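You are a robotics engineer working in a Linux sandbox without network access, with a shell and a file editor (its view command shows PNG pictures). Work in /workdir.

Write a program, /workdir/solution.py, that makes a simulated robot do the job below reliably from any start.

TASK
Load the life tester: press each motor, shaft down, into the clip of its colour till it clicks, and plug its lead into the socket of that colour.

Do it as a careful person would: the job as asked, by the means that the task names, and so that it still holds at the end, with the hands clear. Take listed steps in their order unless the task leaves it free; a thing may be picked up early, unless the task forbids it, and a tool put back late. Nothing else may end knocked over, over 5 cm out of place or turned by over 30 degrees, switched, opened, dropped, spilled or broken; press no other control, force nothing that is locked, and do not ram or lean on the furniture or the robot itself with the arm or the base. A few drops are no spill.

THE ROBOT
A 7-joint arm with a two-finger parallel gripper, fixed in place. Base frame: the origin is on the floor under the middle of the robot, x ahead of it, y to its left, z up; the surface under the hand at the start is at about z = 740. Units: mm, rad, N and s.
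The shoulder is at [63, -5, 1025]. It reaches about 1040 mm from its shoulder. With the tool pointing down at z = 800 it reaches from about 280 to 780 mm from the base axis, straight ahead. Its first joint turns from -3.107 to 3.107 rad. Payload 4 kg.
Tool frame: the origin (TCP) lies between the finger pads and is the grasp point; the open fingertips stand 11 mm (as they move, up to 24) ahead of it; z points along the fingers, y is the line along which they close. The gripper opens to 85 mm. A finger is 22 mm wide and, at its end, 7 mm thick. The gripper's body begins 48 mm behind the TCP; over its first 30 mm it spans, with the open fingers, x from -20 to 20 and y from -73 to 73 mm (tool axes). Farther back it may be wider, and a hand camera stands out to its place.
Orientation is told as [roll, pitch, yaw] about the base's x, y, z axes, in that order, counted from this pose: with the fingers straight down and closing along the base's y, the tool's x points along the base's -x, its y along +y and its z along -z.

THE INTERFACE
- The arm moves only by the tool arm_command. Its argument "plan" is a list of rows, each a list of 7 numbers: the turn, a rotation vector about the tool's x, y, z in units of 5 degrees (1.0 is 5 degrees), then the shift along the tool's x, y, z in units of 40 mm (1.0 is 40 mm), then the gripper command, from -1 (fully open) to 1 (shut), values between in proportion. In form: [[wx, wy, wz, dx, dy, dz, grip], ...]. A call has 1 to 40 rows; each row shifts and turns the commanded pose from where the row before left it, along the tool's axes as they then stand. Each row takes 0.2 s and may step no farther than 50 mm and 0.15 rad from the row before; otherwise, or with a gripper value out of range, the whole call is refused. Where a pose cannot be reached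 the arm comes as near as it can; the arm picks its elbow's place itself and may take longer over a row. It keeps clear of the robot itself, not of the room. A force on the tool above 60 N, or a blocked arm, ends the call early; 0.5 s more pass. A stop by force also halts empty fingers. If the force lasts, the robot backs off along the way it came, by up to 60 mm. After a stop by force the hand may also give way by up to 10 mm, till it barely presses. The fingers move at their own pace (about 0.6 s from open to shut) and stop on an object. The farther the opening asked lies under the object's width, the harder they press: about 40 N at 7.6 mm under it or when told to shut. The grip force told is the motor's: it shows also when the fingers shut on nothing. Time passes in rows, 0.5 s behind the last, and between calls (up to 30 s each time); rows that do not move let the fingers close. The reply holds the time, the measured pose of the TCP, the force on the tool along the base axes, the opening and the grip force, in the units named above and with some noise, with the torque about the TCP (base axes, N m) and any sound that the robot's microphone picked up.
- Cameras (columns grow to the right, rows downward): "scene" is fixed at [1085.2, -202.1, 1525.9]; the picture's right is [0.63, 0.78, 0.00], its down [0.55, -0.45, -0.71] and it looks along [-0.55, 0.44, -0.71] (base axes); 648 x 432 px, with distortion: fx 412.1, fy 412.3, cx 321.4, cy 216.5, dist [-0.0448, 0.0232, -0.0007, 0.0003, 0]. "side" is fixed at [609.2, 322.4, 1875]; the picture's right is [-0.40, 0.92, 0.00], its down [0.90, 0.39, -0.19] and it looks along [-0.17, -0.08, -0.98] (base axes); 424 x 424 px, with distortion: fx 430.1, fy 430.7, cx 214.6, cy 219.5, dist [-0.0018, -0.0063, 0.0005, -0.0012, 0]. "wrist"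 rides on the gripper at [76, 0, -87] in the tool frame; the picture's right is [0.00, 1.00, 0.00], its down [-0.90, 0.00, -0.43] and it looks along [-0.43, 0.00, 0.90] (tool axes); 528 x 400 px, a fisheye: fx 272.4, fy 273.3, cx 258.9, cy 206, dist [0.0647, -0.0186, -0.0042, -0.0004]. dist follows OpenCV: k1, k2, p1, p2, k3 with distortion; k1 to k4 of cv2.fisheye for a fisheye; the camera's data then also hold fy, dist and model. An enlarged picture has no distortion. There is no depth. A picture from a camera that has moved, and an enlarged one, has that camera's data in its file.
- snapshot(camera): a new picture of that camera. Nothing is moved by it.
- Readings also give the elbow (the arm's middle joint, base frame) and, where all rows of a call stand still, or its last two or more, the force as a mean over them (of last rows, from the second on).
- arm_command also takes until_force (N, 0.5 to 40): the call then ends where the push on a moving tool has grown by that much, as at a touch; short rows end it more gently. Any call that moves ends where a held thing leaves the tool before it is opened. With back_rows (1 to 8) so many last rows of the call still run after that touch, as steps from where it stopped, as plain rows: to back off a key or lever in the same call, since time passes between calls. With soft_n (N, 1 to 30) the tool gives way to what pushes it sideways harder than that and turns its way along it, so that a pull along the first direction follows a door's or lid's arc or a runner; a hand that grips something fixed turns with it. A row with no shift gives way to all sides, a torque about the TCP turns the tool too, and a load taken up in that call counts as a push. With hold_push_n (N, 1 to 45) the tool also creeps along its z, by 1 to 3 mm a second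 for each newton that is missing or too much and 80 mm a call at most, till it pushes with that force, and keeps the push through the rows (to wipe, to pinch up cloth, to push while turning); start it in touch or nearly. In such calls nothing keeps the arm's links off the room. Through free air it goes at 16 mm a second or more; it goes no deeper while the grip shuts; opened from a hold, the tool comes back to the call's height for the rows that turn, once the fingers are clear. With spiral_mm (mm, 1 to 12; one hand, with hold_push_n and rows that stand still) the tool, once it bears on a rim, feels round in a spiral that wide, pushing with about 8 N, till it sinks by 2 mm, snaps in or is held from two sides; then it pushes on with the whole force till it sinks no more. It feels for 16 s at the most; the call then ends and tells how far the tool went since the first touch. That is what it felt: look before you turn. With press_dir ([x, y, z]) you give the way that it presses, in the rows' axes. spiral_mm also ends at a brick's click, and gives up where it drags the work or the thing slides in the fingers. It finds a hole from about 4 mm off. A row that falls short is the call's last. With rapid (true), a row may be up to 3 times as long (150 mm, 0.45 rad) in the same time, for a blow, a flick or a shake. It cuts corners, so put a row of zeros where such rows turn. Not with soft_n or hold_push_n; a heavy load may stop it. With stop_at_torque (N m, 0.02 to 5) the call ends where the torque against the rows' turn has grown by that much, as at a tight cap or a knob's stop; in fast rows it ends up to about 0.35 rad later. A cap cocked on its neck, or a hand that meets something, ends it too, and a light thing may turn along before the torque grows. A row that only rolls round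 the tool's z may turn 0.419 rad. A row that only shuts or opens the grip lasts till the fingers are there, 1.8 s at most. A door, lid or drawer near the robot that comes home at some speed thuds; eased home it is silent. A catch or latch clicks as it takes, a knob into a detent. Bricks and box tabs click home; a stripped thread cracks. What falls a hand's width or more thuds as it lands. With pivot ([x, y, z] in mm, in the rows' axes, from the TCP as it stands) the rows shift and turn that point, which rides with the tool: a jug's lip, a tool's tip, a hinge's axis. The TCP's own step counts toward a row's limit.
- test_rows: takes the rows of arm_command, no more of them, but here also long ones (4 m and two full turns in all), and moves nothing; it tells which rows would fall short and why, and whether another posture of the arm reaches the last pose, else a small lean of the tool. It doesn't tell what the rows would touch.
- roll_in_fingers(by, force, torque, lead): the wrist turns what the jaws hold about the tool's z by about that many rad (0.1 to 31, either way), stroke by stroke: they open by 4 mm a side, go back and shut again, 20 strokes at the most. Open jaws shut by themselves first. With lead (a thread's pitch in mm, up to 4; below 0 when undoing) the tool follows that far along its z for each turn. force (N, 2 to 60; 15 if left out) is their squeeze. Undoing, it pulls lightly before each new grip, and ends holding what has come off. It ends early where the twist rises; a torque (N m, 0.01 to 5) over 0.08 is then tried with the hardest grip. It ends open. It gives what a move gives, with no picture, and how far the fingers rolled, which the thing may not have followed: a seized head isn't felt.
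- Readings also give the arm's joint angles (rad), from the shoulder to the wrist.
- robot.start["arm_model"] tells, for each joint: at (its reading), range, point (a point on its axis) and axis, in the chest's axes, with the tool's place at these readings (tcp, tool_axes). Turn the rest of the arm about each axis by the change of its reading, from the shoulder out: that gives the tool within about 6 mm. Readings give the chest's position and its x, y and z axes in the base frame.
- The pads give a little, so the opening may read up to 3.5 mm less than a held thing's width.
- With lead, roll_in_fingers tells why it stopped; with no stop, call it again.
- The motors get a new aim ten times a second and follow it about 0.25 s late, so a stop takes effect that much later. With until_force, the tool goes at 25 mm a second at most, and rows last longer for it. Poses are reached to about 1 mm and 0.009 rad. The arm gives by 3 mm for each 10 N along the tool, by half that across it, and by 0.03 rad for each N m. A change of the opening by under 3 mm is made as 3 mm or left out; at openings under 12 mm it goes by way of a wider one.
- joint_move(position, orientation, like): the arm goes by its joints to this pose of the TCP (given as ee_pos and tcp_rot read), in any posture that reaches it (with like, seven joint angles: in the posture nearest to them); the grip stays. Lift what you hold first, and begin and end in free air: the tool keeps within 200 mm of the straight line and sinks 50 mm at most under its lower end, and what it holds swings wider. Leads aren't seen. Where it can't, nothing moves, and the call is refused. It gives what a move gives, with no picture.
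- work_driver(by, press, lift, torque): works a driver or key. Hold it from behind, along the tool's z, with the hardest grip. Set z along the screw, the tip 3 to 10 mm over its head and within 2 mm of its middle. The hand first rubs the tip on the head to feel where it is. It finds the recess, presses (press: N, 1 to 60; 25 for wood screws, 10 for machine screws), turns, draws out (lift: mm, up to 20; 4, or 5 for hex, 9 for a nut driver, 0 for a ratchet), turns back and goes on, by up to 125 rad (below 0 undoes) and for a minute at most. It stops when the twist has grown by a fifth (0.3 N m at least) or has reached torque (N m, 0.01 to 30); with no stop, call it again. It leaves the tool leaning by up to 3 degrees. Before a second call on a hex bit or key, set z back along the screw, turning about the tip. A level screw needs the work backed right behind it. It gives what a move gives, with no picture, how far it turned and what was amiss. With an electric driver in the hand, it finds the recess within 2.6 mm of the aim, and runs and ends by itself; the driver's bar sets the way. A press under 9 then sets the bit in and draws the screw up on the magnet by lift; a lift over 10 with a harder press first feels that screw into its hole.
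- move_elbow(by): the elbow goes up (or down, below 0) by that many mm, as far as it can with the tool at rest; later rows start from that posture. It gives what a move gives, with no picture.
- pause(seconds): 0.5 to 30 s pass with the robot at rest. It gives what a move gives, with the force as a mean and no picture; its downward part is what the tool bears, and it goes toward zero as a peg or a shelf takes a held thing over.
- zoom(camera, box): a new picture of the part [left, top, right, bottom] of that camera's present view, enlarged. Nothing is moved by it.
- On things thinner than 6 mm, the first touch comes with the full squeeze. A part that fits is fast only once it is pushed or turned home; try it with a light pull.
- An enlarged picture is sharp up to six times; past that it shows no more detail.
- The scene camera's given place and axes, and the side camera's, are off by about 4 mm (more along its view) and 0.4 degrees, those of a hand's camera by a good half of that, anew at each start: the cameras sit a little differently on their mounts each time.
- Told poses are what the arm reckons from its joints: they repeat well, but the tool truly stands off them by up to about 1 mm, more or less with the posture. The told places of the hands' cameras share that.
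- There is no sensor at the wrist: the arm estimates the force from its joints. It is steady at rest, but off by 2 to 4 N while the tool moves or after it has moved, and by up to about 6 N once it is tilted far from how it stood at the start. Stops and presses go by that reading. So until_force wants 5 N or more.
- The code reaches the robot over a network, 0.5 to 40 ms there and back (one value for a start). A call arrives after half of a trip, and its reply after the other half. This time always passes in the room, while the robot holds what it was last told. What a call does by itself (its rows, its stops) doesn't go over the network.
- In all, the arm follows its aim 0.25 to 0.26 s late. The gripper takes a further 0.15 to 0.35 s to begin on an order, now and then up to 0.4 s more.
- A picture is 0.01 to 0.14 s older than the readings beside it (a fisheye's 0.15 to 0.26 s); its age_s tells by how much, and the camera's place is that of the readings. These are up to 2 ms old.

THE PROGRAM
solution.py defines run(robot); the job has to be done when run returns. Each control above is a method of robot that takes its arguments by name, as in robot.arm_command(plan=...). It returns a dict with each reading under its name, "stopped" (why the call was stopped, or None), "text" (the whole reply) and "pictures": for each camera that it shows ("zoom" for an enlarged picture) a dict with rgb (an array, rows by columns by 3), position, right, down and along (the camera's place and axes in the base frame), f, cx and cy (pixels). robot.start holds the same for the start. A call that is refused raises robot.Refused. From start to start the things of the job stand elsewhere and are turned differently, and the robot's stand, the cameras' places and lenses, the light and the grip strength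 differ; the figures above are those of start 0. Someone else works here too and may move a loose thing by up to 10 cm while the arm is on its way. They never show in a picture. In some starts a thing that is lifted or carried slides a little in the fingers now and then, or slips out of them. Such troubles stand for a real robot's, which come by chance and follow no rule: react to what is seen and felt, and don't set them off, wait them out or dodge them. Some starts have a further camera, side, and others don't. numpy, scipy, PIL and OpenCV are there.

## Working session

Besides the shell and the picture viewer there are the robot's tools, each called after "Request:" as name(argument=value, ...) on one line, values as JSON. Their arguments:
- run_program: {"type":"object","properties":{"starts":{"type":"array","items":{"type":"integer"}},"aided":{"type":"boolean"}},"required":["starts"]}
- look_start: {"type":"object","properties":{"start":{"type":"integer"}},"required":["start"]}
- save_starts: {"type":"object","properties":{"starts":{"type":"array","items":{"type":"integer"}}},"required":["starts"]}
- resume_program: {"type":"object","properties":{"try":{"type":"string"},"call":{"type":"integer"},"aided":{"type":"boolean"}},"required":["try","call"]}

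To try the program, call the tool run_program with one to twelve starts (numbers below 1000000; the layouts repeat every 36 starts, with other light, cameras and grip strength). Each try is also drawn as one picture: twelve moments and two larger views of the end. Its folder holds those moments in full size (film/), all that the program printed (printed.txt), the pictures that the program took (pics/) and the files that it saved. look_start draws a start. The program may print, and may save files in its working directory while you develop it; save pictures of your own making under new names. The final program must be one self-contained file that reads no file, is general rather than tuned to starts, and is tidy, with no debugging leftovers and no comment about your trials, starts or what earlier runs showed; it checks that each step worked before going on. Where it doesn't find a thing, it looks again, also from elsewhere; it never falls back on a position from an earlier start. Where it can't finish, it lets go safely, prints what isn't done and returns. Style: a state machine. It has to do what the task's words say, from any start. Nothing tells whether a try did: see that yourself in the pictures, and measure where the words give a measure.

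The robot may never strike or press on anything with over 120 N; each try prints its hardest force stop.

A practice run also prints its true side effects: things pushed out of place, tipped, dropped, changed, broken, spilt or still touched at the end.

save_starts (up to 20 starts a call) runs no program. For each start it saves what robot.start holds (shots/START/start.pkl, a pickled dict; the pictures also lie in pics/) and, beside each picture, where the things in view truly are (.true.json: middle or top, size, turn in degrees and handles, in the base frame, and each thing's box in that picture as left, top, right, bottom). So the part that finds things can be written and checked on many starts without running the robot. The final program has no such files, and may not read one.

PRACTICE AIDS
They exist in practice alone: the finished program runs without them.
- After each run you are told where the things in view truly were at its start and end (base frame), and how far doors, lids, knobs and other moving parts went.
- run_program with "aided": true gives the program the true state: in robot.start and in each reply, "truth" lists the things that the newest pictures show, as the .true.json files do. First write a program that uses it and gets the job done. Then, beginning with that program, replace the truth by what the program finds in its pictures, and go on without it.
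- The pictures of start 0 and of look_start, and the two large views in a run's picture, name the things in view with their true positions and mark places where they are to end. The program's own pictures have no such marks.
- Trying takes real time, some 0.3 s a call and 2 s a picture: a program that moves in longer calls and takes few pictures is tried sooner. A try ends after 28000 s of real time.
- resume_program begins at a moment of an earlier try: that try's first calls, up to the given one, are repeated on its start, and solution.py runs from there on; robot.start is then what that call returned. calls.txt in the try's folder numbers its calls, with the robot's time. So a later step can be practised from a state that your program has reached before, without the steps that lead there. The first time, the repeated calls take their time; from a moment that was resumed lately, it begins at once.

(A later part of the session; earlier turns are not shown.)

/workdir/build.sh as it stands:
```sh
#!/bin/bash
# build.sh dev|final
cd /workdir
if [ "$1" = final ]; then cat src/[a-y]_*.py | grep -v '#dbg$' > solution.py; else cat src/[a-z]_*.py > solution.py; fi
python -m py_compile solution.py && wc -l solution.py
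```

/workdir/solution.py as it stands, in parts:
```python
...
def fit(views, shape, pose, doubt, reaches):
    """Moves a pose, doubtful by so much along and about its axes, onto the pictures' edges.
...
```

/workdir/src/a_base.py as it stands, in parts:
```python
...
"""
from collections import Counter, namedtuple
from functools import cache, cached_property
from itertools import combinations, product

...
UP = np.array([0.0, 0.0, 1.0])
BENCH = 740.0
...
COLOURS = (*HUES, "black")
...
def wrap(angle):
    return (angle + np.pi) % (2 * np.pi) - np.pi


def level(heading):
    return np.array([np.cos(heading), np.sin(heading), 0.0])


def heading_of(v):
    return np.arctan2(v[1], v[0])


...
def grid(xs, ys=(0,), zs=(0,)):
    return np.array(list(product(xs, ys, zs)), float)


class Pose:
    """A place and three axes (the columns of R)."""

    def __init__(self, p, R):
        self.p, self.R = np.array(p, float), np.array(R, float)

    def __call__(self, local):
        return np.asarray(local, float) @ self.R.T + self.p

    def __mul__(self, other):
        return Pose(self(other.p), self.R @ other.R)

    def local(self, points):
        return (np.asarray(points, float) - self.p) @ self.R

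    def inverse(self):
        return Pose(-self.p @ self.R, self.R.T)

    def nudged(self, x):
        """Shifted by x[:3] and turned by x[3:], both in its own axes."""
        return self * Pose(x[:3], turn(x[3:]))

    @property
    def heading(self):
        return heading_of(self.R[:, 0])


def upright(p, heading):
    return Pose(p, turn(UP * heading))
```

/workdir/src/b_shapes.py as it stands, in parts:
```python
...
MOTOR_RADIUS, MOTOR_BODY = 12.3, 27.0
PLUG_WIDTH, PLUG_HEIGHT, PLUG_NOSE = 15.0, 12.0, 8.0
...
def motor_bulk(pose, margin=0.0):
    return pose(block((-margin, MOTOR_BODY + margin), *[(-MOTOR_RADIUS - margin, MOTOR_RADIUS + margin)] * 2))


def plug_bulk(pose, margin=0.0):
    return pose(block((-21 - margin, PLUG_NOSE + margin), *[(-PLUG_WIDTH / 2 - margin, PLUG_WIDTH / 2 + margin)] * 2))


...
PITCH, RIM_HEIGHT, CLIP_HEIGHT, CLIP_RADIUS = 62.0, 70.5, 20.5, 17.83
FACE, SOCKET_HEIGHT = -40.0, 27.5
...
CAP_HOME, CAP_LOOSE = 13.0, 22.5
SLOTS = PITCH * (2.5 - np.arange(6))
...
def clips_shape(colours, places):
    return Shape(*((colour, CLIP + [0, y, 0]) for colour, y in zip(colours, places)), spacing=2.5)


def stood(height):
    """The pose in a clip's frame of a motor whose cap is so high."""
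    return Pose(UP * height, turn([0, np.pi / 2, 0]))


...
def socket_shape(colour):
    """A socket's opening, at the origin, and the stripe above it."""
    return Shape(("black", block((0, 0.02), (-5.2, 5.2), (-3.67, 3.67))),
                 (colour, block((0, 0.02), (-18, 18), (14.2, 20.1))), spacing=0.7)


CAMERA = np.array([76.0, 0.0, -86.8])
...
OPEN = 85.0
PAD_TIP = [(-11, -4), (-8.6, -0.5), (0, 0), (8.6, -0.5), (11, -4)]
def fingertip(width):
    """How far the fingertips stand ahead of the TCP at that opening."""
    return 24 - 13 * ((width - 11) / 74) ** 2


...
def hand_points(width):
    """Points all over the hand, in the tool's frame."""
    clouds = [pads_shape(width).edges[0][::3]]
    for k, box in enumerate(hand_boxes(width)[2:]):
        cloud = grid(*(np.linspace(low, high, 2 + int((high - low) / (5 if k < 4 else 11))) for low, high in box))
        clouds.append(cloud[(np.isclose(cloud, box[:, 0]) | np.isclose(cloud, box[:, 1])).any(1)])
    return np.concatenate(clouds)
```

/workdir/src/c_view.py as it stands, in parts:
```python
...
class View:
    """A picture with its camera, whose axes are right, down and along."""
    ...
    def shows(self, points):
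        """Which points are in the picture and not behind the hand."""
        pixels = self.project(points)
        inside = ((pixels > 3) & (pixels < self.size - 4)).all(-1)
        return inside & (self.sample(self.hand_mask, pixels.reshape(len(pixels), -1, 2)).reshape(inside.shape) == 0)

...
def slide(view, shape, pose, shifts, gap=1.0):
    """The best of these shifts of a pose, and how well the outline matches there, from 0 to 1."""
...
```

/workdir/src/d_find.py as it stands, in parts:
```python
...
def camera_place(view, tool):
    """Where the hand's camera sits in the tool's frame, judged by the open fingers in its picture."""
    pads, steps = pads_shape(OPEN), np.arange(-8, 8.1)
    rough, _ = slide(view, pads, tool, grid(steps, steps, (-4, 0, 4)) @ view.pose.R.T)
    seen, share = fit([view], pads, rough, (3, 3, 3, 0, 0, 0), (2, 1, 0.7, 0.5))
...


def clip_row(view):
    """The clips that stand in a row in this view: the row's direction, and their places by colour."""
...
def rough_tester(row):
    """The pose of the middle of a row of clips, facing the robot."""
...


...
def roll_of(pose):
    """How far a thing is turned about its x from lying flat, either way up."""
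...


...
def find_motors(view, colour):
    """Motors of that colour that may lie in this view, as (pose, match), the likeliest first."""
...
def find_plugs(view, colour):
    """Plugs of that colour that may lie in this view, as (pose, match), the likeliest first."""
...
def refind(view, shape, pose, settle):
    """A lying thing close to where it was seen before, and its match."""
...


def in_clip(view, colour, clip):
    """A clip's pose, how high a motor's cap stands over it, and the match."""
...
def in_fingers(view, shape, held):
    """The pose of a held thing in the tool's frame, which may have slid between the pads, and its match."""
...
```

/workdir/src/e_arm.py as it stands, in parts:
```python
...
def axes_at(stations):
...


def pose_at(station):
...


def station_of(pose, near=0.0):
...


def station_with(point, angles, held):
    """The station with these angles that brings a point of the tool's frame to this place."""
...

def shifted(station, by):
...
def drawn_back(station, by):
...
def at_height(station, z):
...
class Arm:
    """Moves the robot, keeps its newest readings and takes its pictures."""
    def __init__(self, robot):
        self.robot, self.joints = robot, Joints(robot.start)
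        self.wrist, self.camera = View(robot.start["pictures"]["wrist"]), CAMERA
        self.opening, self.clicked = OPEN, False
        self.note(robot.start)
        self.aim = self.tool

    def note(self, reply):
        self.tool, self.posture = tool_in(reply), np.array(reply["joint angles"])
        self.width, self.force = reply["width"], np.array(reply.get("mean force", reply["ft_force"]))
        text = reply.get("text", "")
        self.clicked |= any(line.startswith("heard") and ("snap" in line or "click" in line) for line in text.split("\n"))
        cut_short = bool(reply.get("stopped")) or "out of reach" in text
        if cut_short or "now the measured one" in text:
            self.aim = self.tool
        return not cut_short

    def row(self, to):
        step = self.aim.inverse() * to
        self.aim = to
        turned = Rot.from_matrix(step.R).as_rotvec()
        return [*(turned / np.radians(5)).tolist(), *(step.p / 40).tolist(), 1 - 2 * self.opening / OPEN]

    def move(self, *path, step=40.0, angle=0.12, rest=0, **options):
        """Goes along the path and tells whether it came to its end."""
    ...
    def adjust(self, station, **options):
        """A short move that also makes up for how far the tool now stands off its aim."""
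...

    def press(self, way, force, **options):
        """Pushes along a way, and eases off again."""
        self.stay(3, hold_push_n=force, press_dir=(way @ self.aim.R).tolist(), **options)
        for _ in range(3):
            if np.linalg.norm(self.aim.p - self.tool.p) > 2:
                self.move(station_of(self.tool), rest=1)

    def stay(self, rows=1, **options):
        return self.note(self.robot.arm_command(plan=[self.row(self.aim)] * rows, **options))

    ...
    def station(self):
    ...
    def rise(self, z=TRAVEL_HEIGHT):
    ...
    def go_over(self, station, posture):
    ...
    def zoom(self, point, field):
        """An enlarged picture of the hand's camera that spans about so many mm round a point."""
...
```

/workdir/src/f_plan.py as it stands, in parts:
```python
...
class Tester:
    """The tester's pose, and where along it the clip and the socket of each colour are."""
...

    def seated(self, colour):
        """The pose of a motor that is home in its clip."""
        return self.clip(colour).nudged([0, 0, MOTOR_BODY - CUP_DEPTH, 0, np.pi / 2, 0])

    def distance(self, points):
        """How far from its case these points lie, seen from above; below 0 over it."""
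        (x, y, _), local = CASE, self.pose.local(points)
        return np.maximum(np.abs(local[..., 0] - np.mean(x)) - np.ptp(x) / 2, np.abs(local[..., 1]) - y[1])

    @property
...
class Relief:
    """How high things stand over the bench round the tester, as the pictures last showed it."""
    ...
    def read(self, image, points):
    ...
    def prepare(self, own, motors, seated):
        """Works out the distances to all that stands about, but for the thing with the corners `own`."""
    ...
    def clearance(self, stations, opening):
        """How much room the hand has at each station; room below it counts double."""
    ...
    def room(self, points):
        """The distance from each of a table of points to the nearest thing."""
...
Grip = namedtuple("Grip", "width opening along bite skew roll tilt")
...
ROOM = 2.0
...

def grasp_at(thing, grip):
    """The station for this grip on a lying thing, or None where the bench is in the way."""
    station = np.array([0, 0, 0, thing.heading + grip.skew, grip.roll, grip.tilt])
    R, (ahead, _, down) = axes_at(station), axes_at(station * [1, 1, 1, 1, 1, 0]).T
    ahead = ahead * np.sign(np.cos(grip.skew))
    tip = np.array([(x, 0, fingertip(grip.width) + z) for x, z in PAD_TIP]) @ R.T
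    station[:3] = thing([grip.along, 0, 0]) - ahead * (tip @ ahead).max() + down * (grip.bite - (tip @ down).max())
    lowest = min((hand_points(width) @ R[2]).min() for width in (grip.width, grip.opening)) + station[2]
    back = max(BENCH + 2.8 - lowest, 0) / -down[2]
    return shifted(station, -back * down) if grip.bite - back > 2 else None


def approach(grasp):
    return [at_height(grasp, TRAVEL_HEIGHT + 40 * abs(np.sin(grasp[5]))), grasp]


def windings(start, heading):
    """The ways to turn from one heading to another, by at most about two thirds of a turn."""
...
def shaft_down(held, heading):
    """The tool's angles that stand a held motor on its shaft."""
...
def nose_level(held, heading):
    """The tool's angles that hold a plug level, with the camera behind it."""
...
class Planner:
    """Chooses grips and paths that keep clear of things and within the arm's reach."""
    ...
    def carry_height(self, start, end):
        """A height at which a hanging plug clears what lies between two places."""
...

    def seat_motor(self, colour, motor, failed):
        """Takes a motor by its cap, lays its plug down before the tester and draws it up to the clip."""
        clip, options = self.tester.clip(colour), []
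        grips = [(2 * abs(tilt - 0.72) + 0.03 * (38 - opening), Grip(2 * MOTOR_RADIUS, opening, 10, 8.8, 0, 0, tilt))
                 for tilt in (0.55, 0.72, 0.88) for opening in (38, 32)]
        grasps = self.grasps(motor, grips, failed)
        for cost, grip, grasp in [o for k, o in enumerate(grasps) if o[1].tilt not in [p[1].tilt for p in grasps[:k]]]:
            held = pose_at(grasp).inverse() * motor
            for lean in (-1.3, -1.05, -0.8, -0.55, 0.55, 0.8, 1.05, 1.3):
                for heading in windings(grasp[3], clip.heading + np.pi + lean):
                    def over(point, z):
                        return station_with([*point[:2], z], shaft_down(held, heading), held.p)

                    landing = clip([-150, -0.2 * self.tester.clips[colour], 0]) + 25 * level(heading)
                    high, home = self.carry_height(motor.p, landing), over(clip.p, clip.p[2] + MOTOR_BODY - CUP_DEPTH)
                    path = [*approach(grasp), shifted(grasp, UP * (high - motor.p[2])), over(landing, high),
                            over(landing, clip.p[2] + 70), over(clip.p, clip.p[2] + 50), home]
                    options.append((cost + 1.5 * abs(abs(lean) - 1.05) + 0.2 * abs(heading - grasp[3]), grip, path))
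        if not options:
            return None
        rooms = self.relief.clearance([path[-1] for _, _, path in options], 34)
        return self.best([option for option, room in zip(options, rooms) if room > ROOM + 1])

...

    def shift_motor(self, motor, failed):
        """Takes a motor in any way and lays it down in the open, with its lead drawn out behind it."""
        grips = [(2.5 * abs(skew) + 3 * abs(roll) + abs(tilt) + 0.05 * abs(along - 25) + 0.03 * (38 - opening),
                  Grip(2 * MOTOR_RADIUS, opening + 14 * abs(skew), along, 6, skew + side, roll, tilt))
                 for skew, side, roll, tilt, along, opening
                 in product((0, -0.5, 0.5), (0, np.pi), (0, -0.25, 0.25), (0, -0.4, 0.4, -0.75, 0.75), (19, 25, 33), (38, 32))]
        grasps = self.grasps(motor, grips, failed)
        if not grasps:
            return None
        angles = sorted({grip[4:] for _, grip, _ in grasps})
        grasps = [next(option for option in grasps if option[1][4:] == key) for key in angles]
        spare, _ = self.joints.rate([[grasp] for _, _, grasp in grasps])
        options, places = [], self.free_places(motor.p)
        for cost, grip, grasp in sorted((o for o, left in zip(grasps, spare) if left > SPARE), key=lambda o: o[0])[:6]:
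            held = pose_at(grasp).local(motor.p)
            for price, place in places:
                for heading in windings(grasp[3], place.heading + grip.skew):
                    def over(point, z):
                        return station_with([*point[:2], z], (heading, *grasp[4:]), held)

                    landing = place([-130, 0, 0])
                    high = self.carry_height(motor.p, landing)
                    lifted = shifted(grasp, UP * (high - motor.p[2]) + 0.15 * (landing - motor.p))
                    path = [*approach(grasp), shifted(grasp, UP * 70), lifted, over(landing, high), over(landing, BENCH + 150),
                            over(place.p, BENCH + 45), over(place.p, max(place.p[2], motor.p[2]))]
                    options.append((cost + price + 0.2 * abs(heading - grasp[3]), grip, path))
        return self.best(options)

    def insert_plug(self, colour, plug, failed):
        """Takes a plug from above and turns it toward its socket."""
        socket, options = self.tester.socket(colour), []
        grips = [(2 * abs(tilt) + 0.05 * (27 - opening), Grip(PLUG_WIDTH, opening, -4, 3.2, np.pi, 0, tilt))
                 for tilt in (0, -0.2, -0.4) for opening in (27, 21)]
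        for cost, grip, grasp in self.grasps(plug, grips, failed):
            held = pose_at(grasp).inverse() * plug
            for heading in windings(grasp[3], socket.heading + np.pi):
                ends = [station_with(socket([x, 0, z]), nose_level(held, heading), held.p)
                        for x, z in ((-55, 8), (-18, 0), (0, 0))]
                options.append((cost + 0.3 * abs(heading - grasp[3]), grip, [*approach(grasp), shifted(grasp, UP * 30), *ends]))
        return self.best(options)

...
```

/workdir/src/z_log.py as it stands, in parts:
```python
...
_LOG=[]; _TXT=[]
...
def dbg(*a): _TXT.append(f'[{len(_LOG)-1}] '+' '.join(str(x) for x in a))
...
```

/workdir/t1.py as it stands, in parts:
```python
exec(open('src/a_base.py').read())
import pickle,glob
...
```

View /workdir/tmp/a.png

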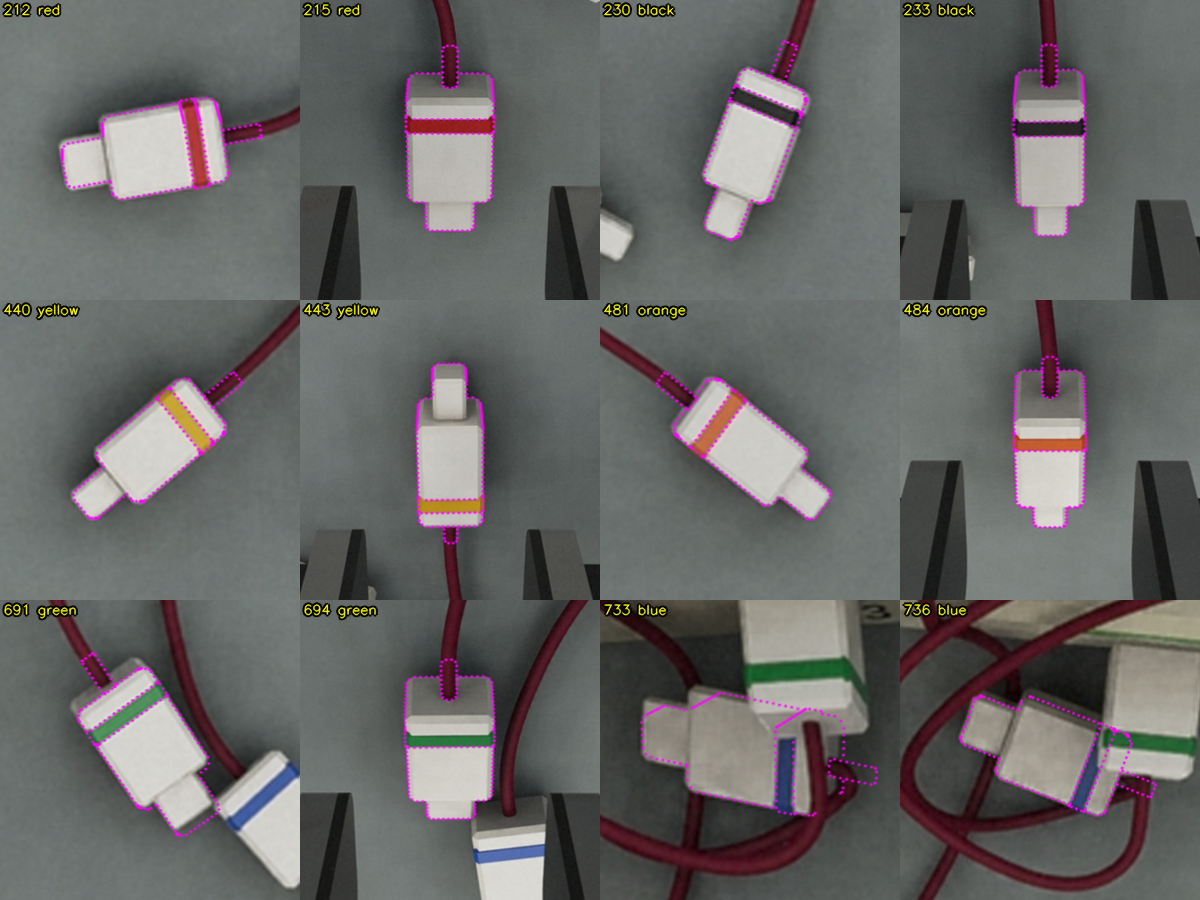

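```bash
cd /workdir && python - <<'E'
def sub(f,a,b):
    s=open(f).read(); assert a in s,(f,a); open(f,'w').write(s.replace(a,b,1))
def between(f,a,b,new):
    s=open(f).read(); i=s.index(a); j=s.index(b,i) if b else len(s); open(f,'w').write(s[:i]+new+s[j:])
f='src/e_arm.py'
sub(f,'self.opening, self.clicked = OPEN, False','self.opening, self.heard = OPEN, []')
sub(f,'''        self.clicked |= any(line.startswith("heard") and ("snap" in line or "click" in line) for line in text.split("\\n"))
''','''        self.heard += re.findall("snap|click|pop", " ".join(re.findall("heard:.*", text)))
''')
sub(f,'''    def row(self, to):''','''    @property
    def clicked(self):
        return bool(self.heard) and self.heard[-1] != "pop"

    def row(self, to):''')
between(f,'    def press(self','    def stay(','''    def feel(self, way, spiral):
        """Feels round for a hole that lies along this way."""
        self.stay(3, hold_push_n=10, press_dir=(way @ self.aim.R).tolist(), spiral_mm=spiral)
        self.aim = self.tool

    def push(self, way, distance):
        """Pushes what is held along a way, harder and harder till it clicks, and eases off again."""
        self.move(shifted(self.station, way * (distance + 22)), step=2, until_force=34)
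        dbg('  push', self.tool.p, self.force, self.heard)  #dbg
        for _ in range(12):
            if self.clicked or -self.force @ way > 44 or not self.move(shifted(self.station, 3 * way), rest=1):
                break
        dbg('  push', self.tool.p, self.force, self.heard)  #dbg
        for _ in range(4):
            if -self.force @ way > 6:
                self.move(shifted(self.station, way * (self.force @ way) / 3.5), rest=1)
        dbg('  eased', self.tool.p, self.force, self.heard)  #dbg

''')
sub('src/a_base.py','from collections','import re\nfrom collections')

f='src/f_plan.py'
between(f,'    def seated(self, colour):','    def distance(','''    def seated(self, colour):
        return self.clip(colour) * stood(CAP_HOME)

    def in_lane(self, colour, points):
        """Which points lie on the strip before a clip where its lead is to be laid."""
        x, y, _ = np.moveaxis(self.clip(colour).local(points), -1, 0)
        return (-225 < x) & (x < FACE) & (np.abs(y) < 55)

''')
between(f,'def grasp_at(','def approach(','''def grasp_at(thing, grip):
    """The station for this grip on a lying thing, or None where the bench is in the way."""
    frame = Rot.from_euler("ZY", [thing.heading, -np.arcsin(thing.R[2, 0])]).as_matrix()
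    R, (ahead, _, down) = (frame @ axes_at([0, 0, 0, grip.skew, grip.roll, tilt]) for tilt in (grip.tilt, 0)), None
    return None


''')
between(f,'def grasp_at(','def approach(','''def grasp_at(thing, grip):
    """The station for this grip on a lying thing, or None where the bench is in the way."""
    frame = Rot.from_euler("ZY", [thing.heading, -np.arcsin(thing.R[2, 0])]).as_matrix()
    R, untilted = (frame @ axes_at([0, 0, 0, grip.skew, grip.roll, tilt]) for tilt in (grip.tilt, 0))
    ahead, down = untilted[:, 0] * np.sign(np.cos(grip.skew)), untilted[:, 2]
    tip = np.array([(x, 0, fingertip(grip.width) + z) for x, z in PAD_TIP]) @ R.T
    place = thing([grip.along, 0, 0]) - ahead * (tip @ ahead).max() + down * (grip.bite - (tip @ down).max())
    lowest = min((hand_points(width) @ R[2]).min() for width in (grip.width, grip.opening)) + place[2]
    back = max(BENCH + 2.8 - lowest, 0) / -down[2]
    return station_of(Pose(place - back * down, R), thing.heading + grip.skew) if grip.bite - back > 1.5 else None


''')
between(f,'    def seat_motor(','    def shift_motor(','''    def stand_motor(self, colour, motor, failed, busy_side=0):
        """Takes a motor by its cap, lays its plug down before the tester and draws it up to the clip."""
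        clip, options = self.tester.clip(colour), []
        grips = [(2 * abs(tilt - 0.72) + 0.03 * (38 - opening), Grip(2 * MOTOR_RADIUS, opening, 16, 8.8, 0, 0, tilt))
                 for tilt in (0.55, 0.72, 0.88) for opening in (38, 32)]
        grasps = self.grasps(motor, grips, failed)
        for cost, grip, grasp in [o for k, o in enumerate(grasps) if o[1].tilt not in [p[1].tilt for p in grasps[:k]]]:
            held = pose_at(grasp).inverse() * motor
            for lean, out in product((-1.3, -1.05, -0.8, -0.55, 0.55, 0.8, 1.05, 1.3), (195, 150)):
                for heading in windings(grasp[3], clip.heading + np.pi + lean):
                    def over(point, z):
                        return station_with([*point[:2], z], shaft_down(held, heading), held.p)

                    landing = clip([-out, -0.15 * self.tester.clips[colour], 0]) + 25 * level(heading)
                    high = self.carry_height(motor.p, landing)
                    path = [*approach(grasp), shifted(grasp, UP * (high - motor.p[2])), over(landing, high),
                            over(landing, BENCH + 190), over(clip.p, clip.p[2] + 52), over(clip.p, clip.p[2] + CAP_LOOSE)]
                    price = 1.5 * abs(abs(lean) - 1.05) + (lean * busy_side < 0) + 0.02 * (195 - out)
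                    options.append((cost + price + 0.2 * abs(heading - grasp[3]), grip, path))
        if not options:
            return None
        rooms = self.relief.clearance([path[-1] for _, _, path in options], 38)
        return self.best([option for option, room in zip(options, rooms) if room > ROOM + 1])

    def press_motor(self, colour, stroke):
        """Takes a standing motor from above, with its lead between the fingers, and turns it by a stroke."""
        clip, options = self.tester.clip(colour), []
        for tilt, side in product((0, 0.15, 0.3), (0, np.pi)):
            grip = Grip(2 * MOTOR_RADIUS, 36, 9, 0, side, 0, tilt * np.cos(side))
            start, end = (on_cap(clip, CAP_LOOSE, grip, clip.heading + side + by) for by in (-stroke / 2, stroke / 2))
            options.append((4 * tilt + 0.2 * side, grip, [*approach(start), end, shifted(end, -12 * UP)]))
        return self.best(options)

    def free_places(self, colour, near, waiting):
        """Level poses on the bench that leave room for a motor and its lead, with their costs."""
        places = self.tester.pose(grid(np.arange(-190, 70, 30), np.arange(-440, 441, 40), [MOTOR_RADIUS - RIM_HEIGHT]))
        poses = [upright(p, heading_of(p) + side) for p in places for side in (-2.0, -1.5, 1.5, 2.0)
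                 if 400 < np.linalg.norm(p[:2]) < 640]
        around, behind = (np.array([pose(strip) for pose in poses])
                          for strip in (grid((-30, 0, 30), (-20, 0, 20)), grid(np.arange(-170, -40, 20), (-10, 10))))
        rooms = np.minimum(self.relief.room(around).min(1), self.tester.distance(around).min(1) - 25)
        leads = cv2.blur(self.relief.leads, (13, 13))
        costs = (0.1 * np.maximum(35 - rooms, 0) + 0.06 * np.maximum(15 - self.relief.room(behind).min(1), 0)
                 + 3 * self.relief.read(leads, around).sum(1) + self.relief.read(leads, behind).sum(1)
                 + 0.002 * np.linalg.norm(around[:, 4] - near, axis=1)
                 + 1.5 * np.any([self.tester.in_lane(other, around) for other in waiting] + [around[..., 2] < 0], (0, 2)))
        good = (k for k in np.argsort(costs)[:20] if self.stand_motor(colour, poses[k], Counter()))
        return [(costs[k], poses[k]) for k in list(islice(good, 6)) or np.argsort(costs)[:6]]

''')
sub('src/a_base.py','combinations, product','combinations, islice, product')
sub(f,'def shift_motor(self, motor, failed):','def shift_motor(self, colour, motor, failed, waiting):')
sub(f,'self.free_places(motor.p)','self.free_places(colour, motor.p, waiting)')
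sub(f,'over(place.p, BENCH + 45), over(place.p, max(place.p[2], motor.p[2]))]','over(place.p, BENCH + 24), over(place.p, place.p[2])]')
sub(f,'def approach(grasp):','''def on_cap(clip, height, grip, heading):
    """The station for a grip on the cap of a motor that stands so high."""
    return station_with(clip.p + UP * (height - grip.along), (heading, 0, grip.tilt), [0, 0, fingertip(grip.width)])


def approach(grasp):''')
between(f,'    def insert_plug(',None,'''    def insert_plug(self, colour, plug, failed, loop_side):
        """Takes a plug from above and turns it toward its socket, best with its lead looping to that side."""
        socket, options = self.tester.socket(colour), []
        grips = [(2 * abs(tilt) + 0.05 * (27 - opening), Grip(PLUG_WIDTH, opening, -5, 3.2, np.pi, 0, tilt))
                 for tilt in (0, -0.2, -0.4) for opening in (27, 21)]
        for cost, grip, grasp in self.grasps(plug, grips, failed):
            held = pose_at(grasp).inverse() * plug
            for heading in windings(grasp[3], socket.heading + np.pi):
                ends = [station_with(socket([x, 0, z]), nose_level(held, heading), held.p)
                        for x, z in ((-55, 8), (-18, 0), (0, 0))]
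                price = 0.3 * abs(heading - grasp[3]) + 0.7 * ((heading - grasp[3]) * loop_side < 0)
                options.append((cost + price, grip, [*approach(grasp), shifted(grasp, UP * 30), *ends]))
        return self.best(options)

    def shift_plug(self, colour, plug, failed):
        """Takes a plug in any way and lays it down in the open before its socket."""
        options, places = [], self.tester.socket(colour)(grid((-110, -85), (0, -25, 25)))
        place = places[self.relief.room(places[None]).clip(0, 35).argmax()]
        grips = [(abs(tilt) + 2 * abs(skew) + 0.05 * abs(along) + 0.05 * (27 - opening),
                  Grip(PLUG_WIDTH, opening, along, 3, skew + side, 0, tilt))
                 for side, skew, tilt, along, opening in product((0, np.pi), (0, -0.4, 0.4), (0, -0.4, 0.4), (0, -10, 12), (27, 21))]
        for cost, grip, grasp in self.grasps(plug, grips, failed)[:30]:
            held = pose_at(grasp).local(plug([-10, 0, 0]))
            for heading in windings(grasp[3], self.tester.pose.heading + np.pi + grip.skew):
                end = station_with([*place[:2], BENCH + 9], (heading, *grasp[4:]), held)
                high = max(grasp[2] + 25, BENCH + 60)
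                path = [*approach(grasp), at_height(grasp, high), at_height(end, high), end]
                options.append((cost + 0.3 * abs(heading - grasp[3]), grip, path))
        return self.best(options)
''')
E
cat > src/g_job.py <<'E'


# ---------------------------------------------------------------- the job

Sighting = namedtuple("Sighting", "pose match view")
LOOSE, STANDING, SEATED, PLUGGED = range(4)
SURVEY = [(-170, -340), (-170, 0), (-170, 340), (70, 340), (70, -340), (190, 0), (220, 300), (220, -300)]
PLUG_PLACES = [(-140, 0), (-90, 130), (-90, -130), (40, 0), (40, 150), (40, -150), (160, 0)]
MOST_SETBACKS = 9


class Channel:
    """How far the motor and the plug of one colour are, and what went wrong with them."""

    def __init__(self, colour):
        self.colour, self.stage, self.sightings = colour, LOOSE, []
        self.failed, self.setbacks, self.shifts = Counter(), 0, 0
        self.twist = 0.0

    @property
    def motor(self):
        """Where its loose motor most likely lies."""
        return self.sightings[0].pose if self.stage == LOOSE and self.sightings else None

    @property
    def side(self):
        """From which side to look: another one after each setback."""
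        return (0, 1.1, -1.1)[self.setbacks % 3]

    def reach(self, stage):
        self.stage = stage
        self.failed.clear()


class Job:
    """A state machine: each state is a method that gives the next one."""

    def __init__(self, robot):
        self.start, self.arm = robot.start, Arm(robot)
        self.channels = [Channel(colour) for colour in COLOURS]
        self.tester = self.relief = self.planner = None
        self.channel = self.thing = self.plan = self.held = None

    # -------- helpers

    @property
    def colour(self):
        return self.channel.colour

    @property
    def shape(self):
        return (motor_shape if self.channel.stage == LOOSE else plug_shape)(self.colour)

    def at_stage(self, *stages):
        return [channel for channel in self.channels if channel.stage in stages]

    def look(self, point, distance, field, **how):
        """Takes a picture, and notes the things and the loose motors in it."""
        view = self.arm.look(point, distance, field, **how)
        self.relief.note(view)
        for channel in self.at_stage(LOOSE):
            kept = [old for old in channel.sightings if not view.shows(motor_bulk(old.pose, 10)).all()]
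            new = [Sighting(pose, match, view) for pose, match in find_motors(view, channel.colour)
                   if match > 0.27 and self.tester.distance(pose([13, 0, 0])) > 5]
            channel.sightings = sorted(kept + new, key=lambda sighting: -sighting.match)
        return view

    def make_room(self, own):
        lying = [motor_bulk(other.motor) for other in self.channels if other.motor and other is not self.channel]
        standing = [motor_bulk(self.tester.seated(other.colour)) for other in self.at_stage(STANDING, SEATED, PLUGGED)]
        self.relief.prepare(own, lying, standing)

    def hinders(self, other, channel):
        """Whether another motor lies where this channel's lead has to go."""
        return (other is not channel and other.motor is not None and other.setbacks < 3 and other.shifts < 2
                and channel.stage == LOOSE and self.tester.in_lane(channel.colour, other.motor(grid((0, 27)))).any())

    def done_side(self):
        """The side of the present clip (1 for the tester's left) where leads are least in the way of later work."""
        y = self.tester.clips[self.colour]
        to_come = [self.tester.clips[other.colour] - y for other in self.at_stage(LOOSE, STANDING, SEATED)]
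        return -np.sign(sum(1 / off for off in to_come if off))

    def holding(self):
        return self.arm.width > self.plan.grip.width - 4

    def let_go(self, back=35):
        """Opens the fingers and draws them back."""
        self.arm.grip(self.plan.grip.opening)
        self.arm.move(drawn_back(self.arm.station, back), step=15)

    def setback(self, why):
        """Counts a failed step against the present colour."""
        dbg('SETBACK', self.colour, why, self.arm.width)  #dbg
        self.channel.setbacks += 1
        return self.choose

    # -------- states: the tester

    def find_tester(self):
        arm, pictures = self.arm, self.start["pictures"]
        place = camera_place(View(pictures["wrist"], arm.tool(CAMERA)), arm.tool)
        arm.camera = CAMERA if place is None else place
        rows = [clip_row(View(picture)) for picture in pictures.values()]
        places = [rough_tester(row).p for row in sorted(filter(None, rows), key=lambda row: -len(row[1]))]
        places += [600 * level(bearing) + UP * (BENCH + RIM_HEIGHT) for bearing in (0, 0.5, -0.5, 1, -1)]
        while places and self.tester is None:
            view = arm.look(places.pop(0), 380, 480, side=1.4)
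            row = clip_row(view)
            if row and len(row[1]) < len(COLOURS):
                view = arm.look(rough_tester(row).p, 450, 640, side=1.0)
                row = clip_row(view)
            if row and len(row[1]) == len(COLOURS):
                self.tester = self.measure_tester(view, row)
        if self.tester is None:
            return None
        self.relief = Relief(self.tester)
        self.planner = Planner(arm.joints, self.tester, self.relief)
        side = 1 if wrap(heading_of(self.tester.pose.p) - self.tester.pose.heading) > -0.1 else -1
        self.channels.sort(key=lambda channel: -side * self.tester.clips[channel.colour])
        return self.survey

    def measure_tester(self, view, row):
        """Fits the clips in two opposite views, so that the camera's errors cancel, and reads the sockets' stripes."""
        pose, steps = rough_tester(row), np.arange(-8, 8.1)
        order = sorted(COLOURS, key=lambda colour: -pose.local(row[1][colour])[1])
        views, clips = [view, self.arm.look(pose.p, 380, 480, side=-1.4)], clips_shape(order, SLOTS)
        fits = [fit([v], clips, slide(v, clips, pose, grid(steps, steps))[0], (3, 3, 1, 0, 0, 0.02), (3, 2, 1, 0.7))
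                for v in views]
        dbg('tester', [(p.p, round(p.heading, 4), round(s, 2)) for p, s in fits])  #dbg
        good = [pose for pose, share in fits if share > 0.6]
        if not good:
            return None
        pose = upright([*np.mean([p.p[:2] for p in good], 0), BENCH + RIM_HEIGHT], heading_of(sum(p.R[:, 0] for p in good)))
        face = pose.nudged([FACE, 0, SOCKET_HEIGHT - RIM_HEIGHT, 0, 0, 0])
        view = self.arm.look(face.p, 420, 440, lean=0.6 * pose.R[:, 0])
        matches = [[slide(view, socket_shape(colour), face, grid([0], [y], steps / 2) @ pose.R.T)[1] for y in SLOTS]
                   for colour in order]
        dbg('sockets', np.array(matches).argmax(1), np.array(matches).max(1))  #dbg
        sockets = SLOTS[linear_sum_assignment(matches, maximize=True)[1]]
        return Tester(pose, dict(zip(order, SLOTS)), dict(zip(order, sockets)))

    def survey(self):
        for x, y in SURVEY[:5]:
            self.look(self.tester.pose([x, y, 10 - RIM_HEIGHT]), 420, 450)
        return self.choose

    def choose(self):
        """Finishes one channel after the other, along the row as far as the lanes before them are clear."""
        def rank(channel):
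            hindered = any(self.hinders(other, channel) for other in self.channels)
            hinders = any(self.hinders(channel, other) for other in self.channels)
            return channel.setbacks // 3 * (channel.stage != STANDING), channel.stage == LOOSE, hindered, hindered and not hinders

        hopeful = [channel for channel in self.at_stage(LOOSE, STANDING, SEATED) if channel.setbacks < MOST_SETBACKS]
        if not hopeful:
            return self.inspect
        self.channel = min(hopeful, key=rank)
        return (self.find_motor, self.press_motor, self.find_plug)[self.channel.stage]

    # -------- taking things up

    def hover(self, settle):
        """Goes over the thing as planned and gives where it is seen from there, if it is."""
        arm, plan, was = self.arm, self.plan, self.thing.pose
        dbg('plan', self.colour, len(plan.path), round(float(plan.cost), 1), np.array(plan.grip[1:]), 'turn', round(float(plan.path[-1][3] - plan.path[0][3]), 1), 'lean', round(float(wrap(plan.path[-1][3] - self.tester.pose.heading - np.pi)), 2))  #dbg
        if not arm.go_over(plan.path[0], plan.posture):
            return None
        arm.opening = plan.grip.opening
        if not arm.move(shifted(plan.path[1], UP * 42), rest=2):
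            return None
        seen, match = refind(arm.zoom(was([plan.grip.along, 0, 0]), 85), self.shape, was, settle)
        dbg('hover', was.local(seen.p), round(seen.p[2], 1), 'pitch', round(-seen.R[2, 0], 2), 'roll', round(roll_of(seen), 2), round(match, 2))  #dbg
        return seen if match > 0.5 * self.thing.match else None

    def take(self, seen, exact):
        """Grips the thing and tells whether it is held; an exact grip has it square between the pads."""
        arm, grip = self.arm, self.plan.grip
        grasp = seen and grasp_at(seen, grip)
        if grasp is None:
            return False
        arm.adjust(shifted(grasp, UP * 28))
        arm.adjust(grasp, until_force=8)
        dbg('down', arm.tool.p - grasp[:3], arm.force)  #dbg
        if arm.tool.p[2] > grasp[2] + 2.5:
            return False
        self.held = arm.tool.inverse() * seen
        arm.grip(0)
        dbg('width', arm.width)  #dbg
        if not exact:
            return self.holding() and arm.width < grip.width + 13
        across = self.held.R[:, 1]
        square = Rot.align_vectors([[0, np.sign(across[1]), 0]], [across])[0].as_matrix()
        self.held = Pose(self.held.p * [1, 0, 1], square @ self.held.R)
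        return abs(arm.width - grip.width) < 1.2

    def missed(self):
        """The grip didn't take: lets go, and makes the next try a different one."""
        self.channel.failed.update([self.plan.grip[2:]] + ["direct"] * (self.arm.opening == 0))
        self.arm.grip(self.plan.grip.opening)
        return self.setback("missed")

    def set_down(self, station):
        """Lowers what is held till it touches or is there, and lets go."""
        for _ in range(3):
            height = self.arm.tool.p[2]
            if self.arm.move(station, step=10, until_force=8) or height - self.arm.tool.p[2] < 2:
                break
        if self.channel.stage == LOOSE:
            self.channel.sightings = [Sighting(self.arm.tool * self.held, 0, None)]
        self.let_go()

    def dropped(self):
        """A carry was cut short: sets down what is still held."""
        self.set_down(at_height(self.arm.station, BENCH + 20) if self.holding() else self.arm.station)
        return self.setback("dropped")

    def moved_aside(self):
        self.channel.failed.clear()
        self.channel.shifts += 1
        return self.choose if self.channel.shifts < 2 else self.setback("moved again")

    # -------- states: motors

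    def find_motor(self):
        channel = self.channel
        for _ in range(4):
            if not channel.sightings:
                break
            hint = channel.sightings.pop(0).pose([12, 0, 0])
            hint[2] = BENCH + MOTOR_RADIUS
            view = self.look(hint, 290, 210, side=channel.side)
            best = next((seen for seen in channel.sightings if seen.view is view), None)
            dbg('motor', self.colour, hint, best and (best.pose.p, round(best.match, 2)))  #dbg
            if best and best.match > 0.35 and np.linalg.norm(best.pose([12, 0, 0]) - hint) < 45:
                self.thing = best
                return self.plan_motor
            if not best:
                self.look(hint, 420, 400)
        return self.search_motor

    def search_motor(self):
        self.channel.sightings = []
        places = [self.tester.pose([x, y, 10 - RIM_HEIGHT]) for x, y in SURVEY]
        for place in sorted(places, key=lambda p: np.linalg.norm(p - self.arm.tool.p)):
            self.look(place, 420, 450, side=self.channel.side)
            if any(seen.match > 0.36 for seen in self.channel.sightings):
                break
        return self.setback("not found")

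    def plan_motor(self):
        channel, motor = self.channel, self.thing.pose
        self.make_room(motor_bulk(motor, 1.5))
        deadlock = any(self.hinders(o, channel) for o in self.channels) and any(self.hinders(channel, o) for o in self.channels)
        direct = self.thing.match > 0.5 and not channel.failed["direct"] and not deadlock
        self.plan = direct and self.planner.stand_motor(self.colour, motor, channel.failed, self.done_side())
        if self.plan:
            return self.carry_motor if self.take(self.hover(settle_motor), exact=True) else self.missed
        waiting = [other.colour for other in self.at_stage(LOOSE) if other is not channel] * deadlock
        self.plan = self.planner.shift_motor(self.colour, motor, channel.failed, waiting)
        if not self.plan:
            return self.setback("no way to take it")
        return self.shift_motor if self.take(self.hover(settle_motor), exact=False) else self.missed

    def shift_motor(self):
        arm, path = self.arm, self.plan.path
        if not (arm.move(*path[2:4], until_force=10) and arm.move(path[4], step=30, angle=0.1, rest=4)
                and arm.move(*path[5:7], step=20, rest=1)):
            return self.dropped
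        self.set_down(path[7])
        return self.moved_aside

    def carry_motor(self):
        arm, path = self.arm, self.plan.path
        if (arm.move(path[2], until_force=10) and arm.move(path[3], step=30, angle=0.1, rest=4)
                and arm.move(path[4], step=15) and arm.move(path[5], until_force=10, rest=2)):
            return self.stand_motor
        return self.dropped

    def stand_motor(self):
        """Sets the motor into its clip's mouth."""
        arm, clip = self.arm, self.tester.clip(self.colour)
        for spiral in (4, 6, 9):
            view = arm.zoom(clip.p + UP * 20, 100)
            was = self.held  #dbg
            self.held, match = in_fingers(view, self.shape, self.held)
            if not self.holding():
                break
            seen, share = fit([view], clips_shape([self.colour], [0]), clip, (1, 1, 0.7, 0, 0, 0), (3, 2, 1, 0.7))
            dbg('stand', was.local(self.held.p), round(float((was.R.T @ self.held.R)[2, 0]), 3), 'clip', clip.local(seen.p), round(share, 2))  #dbg

            def sunk():
                dbg('  sunk', seen.local(arm.tool(self.held([27, 0, 0]))), arm.force)  #dbg
                return seen.local(arm.tool(self.held.p))[2] < MOTOR_BODY - 3

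            angles = shaft_down(self.held, arm.station[3])
            over, mouth = (station_with(seen.p + UP * z, angles, self.held.p) for z in (48, MOTOR_BODY + 4))
            arm.adjust(over)
            arm.adjust(mouth, until_force=10)
            arm.move(shifted(arm.station, -14 * UP), step=1.5, until_force=8)
            if not sunk():
                arm.feel(-UP, spiral)
            if sunk():
                self.let_go(55)
                lean = wrap(angles[0] - clip.heading - np.pi)
                self.channel.twist = np.sign(lean) * (2.6 - abs(lean))
                self.channel.reach(STANDING)
                return self.press_motor
            arm.move(over, until_force=15, rest=2)
        arm.move(self.plan.path[4], until_force=10)
        return self.dropped

    def press_motor(self):
        """Grips the cap from above, turns the motor so that its lead lets the plug lie flat, and presses it home."""
        arm, channel = self.arm, self.channel
        strokes = max(1, int(np.ceil(abs(channel.twist) / 1.1)))
        stroke = channel.twist / strokes
        self.plan = plan = self.planner.press_motor(self.colour, stroke)
        if not (plan and arm.go_over(plan.path[0], plan.posture)):
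            return self.setback("can't reach the clip")
        arm.opening = plan.grip.opening
        arm.move(shifted(plan.path[1], UP * 36), rest=2)
        clip = self.tester.clip(self.colour)
        clip, height, match = in_clip(arm.zoom(clip.p + UP * 10, 85), self.colour, clip)
        dbg('in clip', self.tester.clip(self.colour).local(clip.p), height, round(match, 2), 'twist', round(channel.twist, 2), plan.grip[4:])  #dbg
        start, end = (on_cap(clip, height, plan.grip, station[3]) for station in plan.path[1:3])
        arm.adjust(shifted(start, UP * 25))
        arm.adjust(start, until_force=8)
        arm.heard = ["click"] * (channel.stage == SEATED)
        for left in reversed(range(strokes)):
            arm.grip(0)
            dbg('width', arm.width, arm.force)  #dbg
            if abs(arm.width - plan.grip.width) > 2:
                self.let_go()
                if arm.width < 20:
                    channel.reach(LOOSE)
                return self.setback("no grip on the cap")
            if stroke:
                arm.adjust(end, stop_at_torque=0.8)
            if left:
                arm.grip(plan.grip.opening)
                arm.adjust(start)
        channel.twist = 0.0
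        if not arm.clicked:
            arm.push(-UP, height - CAP_HOME)
        dbg('pressed', round(arm.tool.p[2] - end[2], 1), arm.heard)  #dbg
        self.let_go(45)
        dbg('truth', TRUTH(self.colour + ' test'))  #dbg
        channel.reach(SEATED if arm.clicked else STANDING)
        return self.find_plug if arm.clicked else self.setback("no click")

    # -------- states: plugs

    def find_plug(self):
        clip = self.tester.clip(self.colour)
        for x, y in PLUG_PLACES:
            hint = clip([x, y, 6 - RIM_HEIGHT])
            for _ in range(2):
                view = self.look(hint, 290, 200, side=self.channel.side)
                pose, match = next(iter(find_plugs(view, self.colour)), (None, 0))
                dbg('plug', self.colour, pose and (clip.local(pose.p), round(wrap(pose.heading - clip.heading - np.pi), 2), round(roll_of(pose), 2)), round(match, 2))  #dbg
                if match < 0.3:
                    break
                if match > 0.4 and np.linalg.norm(pose.p - hint) < 70:
                    self.thing = Sighting(pose, match, view)
                    return self.plan_plug
                hint = pose.p
        return self.setback("plug not found")

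    def plan_plug(self):
        channel, plug = self.channel, self.thing.pose
        self.make_room(plug_bulk(plug, 3))
        self.plan = not channel.failed["direct"] and self.planner.insert_plug(self.colour, plug, channel.failed, self.done_side())
        if self.plan:
            seen = self.hover(settle_plug)
            if seen and abs(roll_of(seen)) > 0.45:
                roll = roll_of(seen)
                channel.twist = 1.8 * (-roll if abs(roll) < 1.2 else np.pi / 2)
                self.setback("plug on edge")
                return self.press_motor
            return self.carry_plug if self.take(seen, exact=True) else self.missed
        self.plan = self.planner.shift_plug(self.colour, plug, channel.failed)
        if not self.plan:
            return self.setback("no way to take the plug")
        return self.shift_plug if self.take(self.hover(settle_plug), exact=False) else self.missed

    def shift_plug(self):
        arm, path = self.arm, self.plan.path
        if not (arm.move(path[2], until_force=8) and arm.move(path[3], step=15, rest=1)):
            return self.dropped
        self.set_down(path[4])
        return self.moved_aside

    def carry_plug(self):
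        arm, path = self.arm, self.plan.path
        if arm.move(path[2], until_force=8) and arm.move(path[3], step=15, rest=1) and arm.move(path[4], until_force=8, rest=2):
            return self.insert_plug
        return self.dropped

    def insert_plug(self):
        arm, socket = self.arm, self.tester.socket(self.colour)
        way = socket.R[:, 0]
        for spiral in (0, 4, 7):
            view = arm.zoom(socket([-12, 0, 3]), 85)
            was = self.held  #dbg
            self.held, match = in_fingers(view, self.shape, self.held)
            if not self.holding():
                break
            seen, share = fit([view], socket_shape(self.colour), socket, (1, 1.5, 0.2, 0, 0, 0.003), (3, 2, 1, 0.7))
            dbg('insert', was.local(self.held.p), round(float((was.R.T @ self.held.R)[2, 0]), 3), 'socket', socket.local(seen.p), round(share, 2))  #dbg

            def entered():
                dbg('  entered', seen.local(arm.tool(self.held([8, 0, 0]))), arm.force)  #dbg
                return seen.local(arm.tool(self.held([PLUG_NOSE, 0, 0])))[0] > 1.5

            angles = nose_level(self.held, socket.heading + np.pi)
            before, mouth = (station_with(seen([x, 0, 0]), angles, self.held.p) for x in (-18, -PLUG_NOSE - 4))
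            arm.heard = []
            arm.adjust(before)
            arm.adjust(mouth)
            arm.move(shifted(arm.station, 14 * way), step=1.5, until_force=8)
            if not entered() or spiral:
                arm.feel(way, spiral or 3)
                entered()  #dbg
            arm.push(way, 6)
            entered()  #dbg
            if arm.clicked:
                self.let_go()
                dbg('truth', TRUTH(self.colour + '-'), arm.heard)  #dbg
                self.channel.reach(PLUGGED)
                return self.choose
            arm.move(before, step=10, rest=2)
        arm.move(self.plan.path[3], until_force=10)
        return self.dropped

    # -------- states: the end

    def inspect(self):
        self.arm.rise()
        for channel in self.channels:  #dbg
            self.arm.look(self.tester.socket(channel.colour)([10, 0, 25]), 250, 130, lean=0.5 * self.tester.pose.R[:, 0])  #dbg
        return None


def run(robot):
    job = Job(robot)
    state = job.find_tester
    while state:
        dbg('>', state.__name__)  #dbg
        state = state()
    for channel in job.channels:
        if channel.stage < SEATED:
            print(f"Not done: the {channel.colour} motor is not home in its clip.")
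        if channel.stage < PLUGGED:
            print(f"Not done: the {channel.colour} lead is not plugged in.")
E
cat >> src/z_log.py <<'E'
def TRUTH(name):
    for n,kw,r in _LOG[::-1]:
        if isinstance(r,dict) and r.get('truth'):
            return [(t['centre'],t.get('yaw')) for t in r['truth'] if t['name'].startswith(name)]
E
./build.sh dev; sed -n 1,40p t10.py
```

```text
1601 solution.py
exec(open('dev.py').read())
def setup(L):
    V=views(L); v=V[0]; row=clip_row(v); T=rough_tester(row)
    order=sorted(row[1],key=lambda c:-T.local(row[1][c])[1]); sh=clips_shape(order,SLOTS)
    T,_=slide(v,sh,T,grid(np.arange(-8,8.1),np.arange(-8,8.1))); T,_=fit([v],sh,T,(3,3,3,0,0,0.02),(3,2,1,.7))
    te=Tester(T,dict(zip(order,SLOTS)),dict(zip(order,SLOTS))); R=Relief(te)
    return V,te,R,Planner(Joints(L[0][2]),te,R)
def body(p,g=0): return p(block((-g,27+g),(-12.3-g,12.3+g),(-12,12)))
ims=[]
for run in sys.argv[1:]:
    L=readlog(run); V,te,R,P=setup(L); M={}
    t=time.time()
    for v in V:
        R.note(v)
    for v in V[6:]:
        for c in COLOURS:
            for p,m in find_motors(v,c)[:1]:
                if m>M.get(c,(0,.33))[1] and te.distance(p.p)>0: M[c]=(p,m)
    print(run,round(time.time()-t,1))
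    im=cv2.applyColorMap(np.uint8(np.clip(R.heights*8,0,255)),cv2.COLORMAP_VIRIDIS)[...,::-1].copy(); im[R.leads>0]=(255,0,0)
    for c,(p,m) in M.items():
        t=time.time(); R.prepare(body(p,1.5),[body(q) for d,(q,_) in M.items() if d!=c],[])
        pl=P.seat_motor(c,p,Counter()); kind='direct'
        if pl is None: pl=P.shift_motor(p,Counter()); kind='shift'
        print(' ',c,round(m,2),'r',int(np.hypot(*p.p[:2])),'rel',round(wrap(p.heading-heading_of(p.p)),1),kind,pl and (round(float(pl.cost),2),np.array(pl.grip[1:]),'lean',round(float(wrap(pl.path[-1][3]-te.pose.heading-np.pi)),2),'turn',round(float(pl.path[-1][3]-pl.path[0][3]),1),'lead',int(R.leads_under([pl.path[1]],pl.grip.opening,24.6)[0])),round(time.time()-t,1))
        a,b=R.pixels(p([[0,0,0],[38,0,0]])).astype(int); cv2.line(im,tuple(a),tuple(b),(255,255,255),2)
        if pl and kind=='shift': cv2.circle(im,tuple(R.pixels(pl.path[-1][:3]).astype(int)),5,(255,0,255),1)
    ims.append(im[::-1,::-1])
sheet(ims,3,labels=sys.argv[1:])
```

```bash
cd /workdir && python - <<'E'
def sub(f,a,b):
    s=open(f).read(); assert a in s,(f,a); open(f,'w').write(s.replace(a,b))
f='src/g_job.py'
sub(f,'''                self.let_go()
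                if arm.width < 20:
                    channel.reach(LOOSE)
''','''                if not self.holding():
                    channel.reach(LOOSE)
                self.let_go()
''')
sub(f,'''        self.stage = stage
        self.failed.clear()''','''        self.stage, self.shifts = stage, 0
        self.failed.clear()''')
sub('src/f_plan.py','busy_side','done_side')
sub('t10.py','P.seat_motor(c','P.stand_motor(c'); sub('t10.py','P.shift_motor(p,Counter())','P.shift_motor(c,p,Counter(),[])')
E
./build.sh dev; python t10.py 015_start1 015_start6 | cut -c1-150
```

```text
1601 solution.py
015_start1 4.2
  red 0.93 r 474 rel -1.0 direct (1.77, array([38.  , 16.  ,  8.8 ,  0.  ,  0.  ,  0.72]), 'lean', -1.05, 'turn', 2.8, 'lead', 0) 0.2
  orange 0.66 r 583 rel -0.6 direct (1.63, array([38.  , 16.  ,  8.8 ,  0.  ,  0.  ,  0.55]), 'lean', 1.05, 'turn', -2.2, 'lead', 28) 0.2
  black 0.61 r 534 rel 0.8 shift (3.86, array([39. , 19. ,  6. , -0.5,  0. ,  0.4]), 'lean', 0.79, 'turn', -2.0, 'lead', 12) 1.7
  yellow 0.69 r 776 rel 1.6 shift (2.14, array([38.  , 33.  ,  6.  ,  0.  , -0.25,  0.  ]), 'lean', -1.31, 'turn', 0.6, 'lead', 0) 1.5
  green 0.72 r 521 rel 1.0 direct (0.99, array([32.  , 16.  ,  8.8 ,  0.  ,  0.  ,  0.72]), 'lean', -1.05, 'turn', 0.6, 'lead', 22) 0.3
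  blue 0.7 r 566 rel -0.6 direct (1.73, array([38.  , 16.  ,  8.8 ,  0.  ,  0.  ,  0.72]), 'lean', 1.05, 'turn', -0.8, 'lead', 0) 0.2
015_start6 3.8
  red 0.69 r 493 rel -2.8 direct (2.05, array([32.  , 16.  ,  8.8 ,  0.  ,  0.  ,  0.55]), 'lean', 1.05, 'turn', 0.6, 'lead', 5) 0.1
  green 0.65 r 436 rel 0.5 shift (0.5, array([32, 25,  6,  0,  0,  0]), 'lean', -1.85, 'turn', 0.9, 'lead', 0) 1.5
  orange 0.68 r 636 rel -1.8 shift (0.32, array([38, 25,  6,  0,  0,  0]), 'lean', 1.32, 'turn', 0.1, 'lead', 0) 1.6
  yellow 0.66 r 593 rel 0.9 direct (0.82, array([38.  , 16.  ,  8.8 ,  0.  ,  0.  ,  0.72]), 'lean', 1.05, 'turn', -2.2, 'lead', 12) 0.2
  blue 0.72 r 952 rel -0.1 shift (3.77, array([38.  , 25.  ,  6.  ,  0.  , -0.25,  0.75]), 'lean', 0.95, 'turn', -1.3, 'lead', 0) 1.8
  black 0.6 r 764 rel 1.8 shift (1.42, array([38.  , 25.  ,  6.  ,  3.14,  0.  ,  0.75]), 'lean', 0.81, 'turn', -0.0, 'lead', 2) 1.6
```

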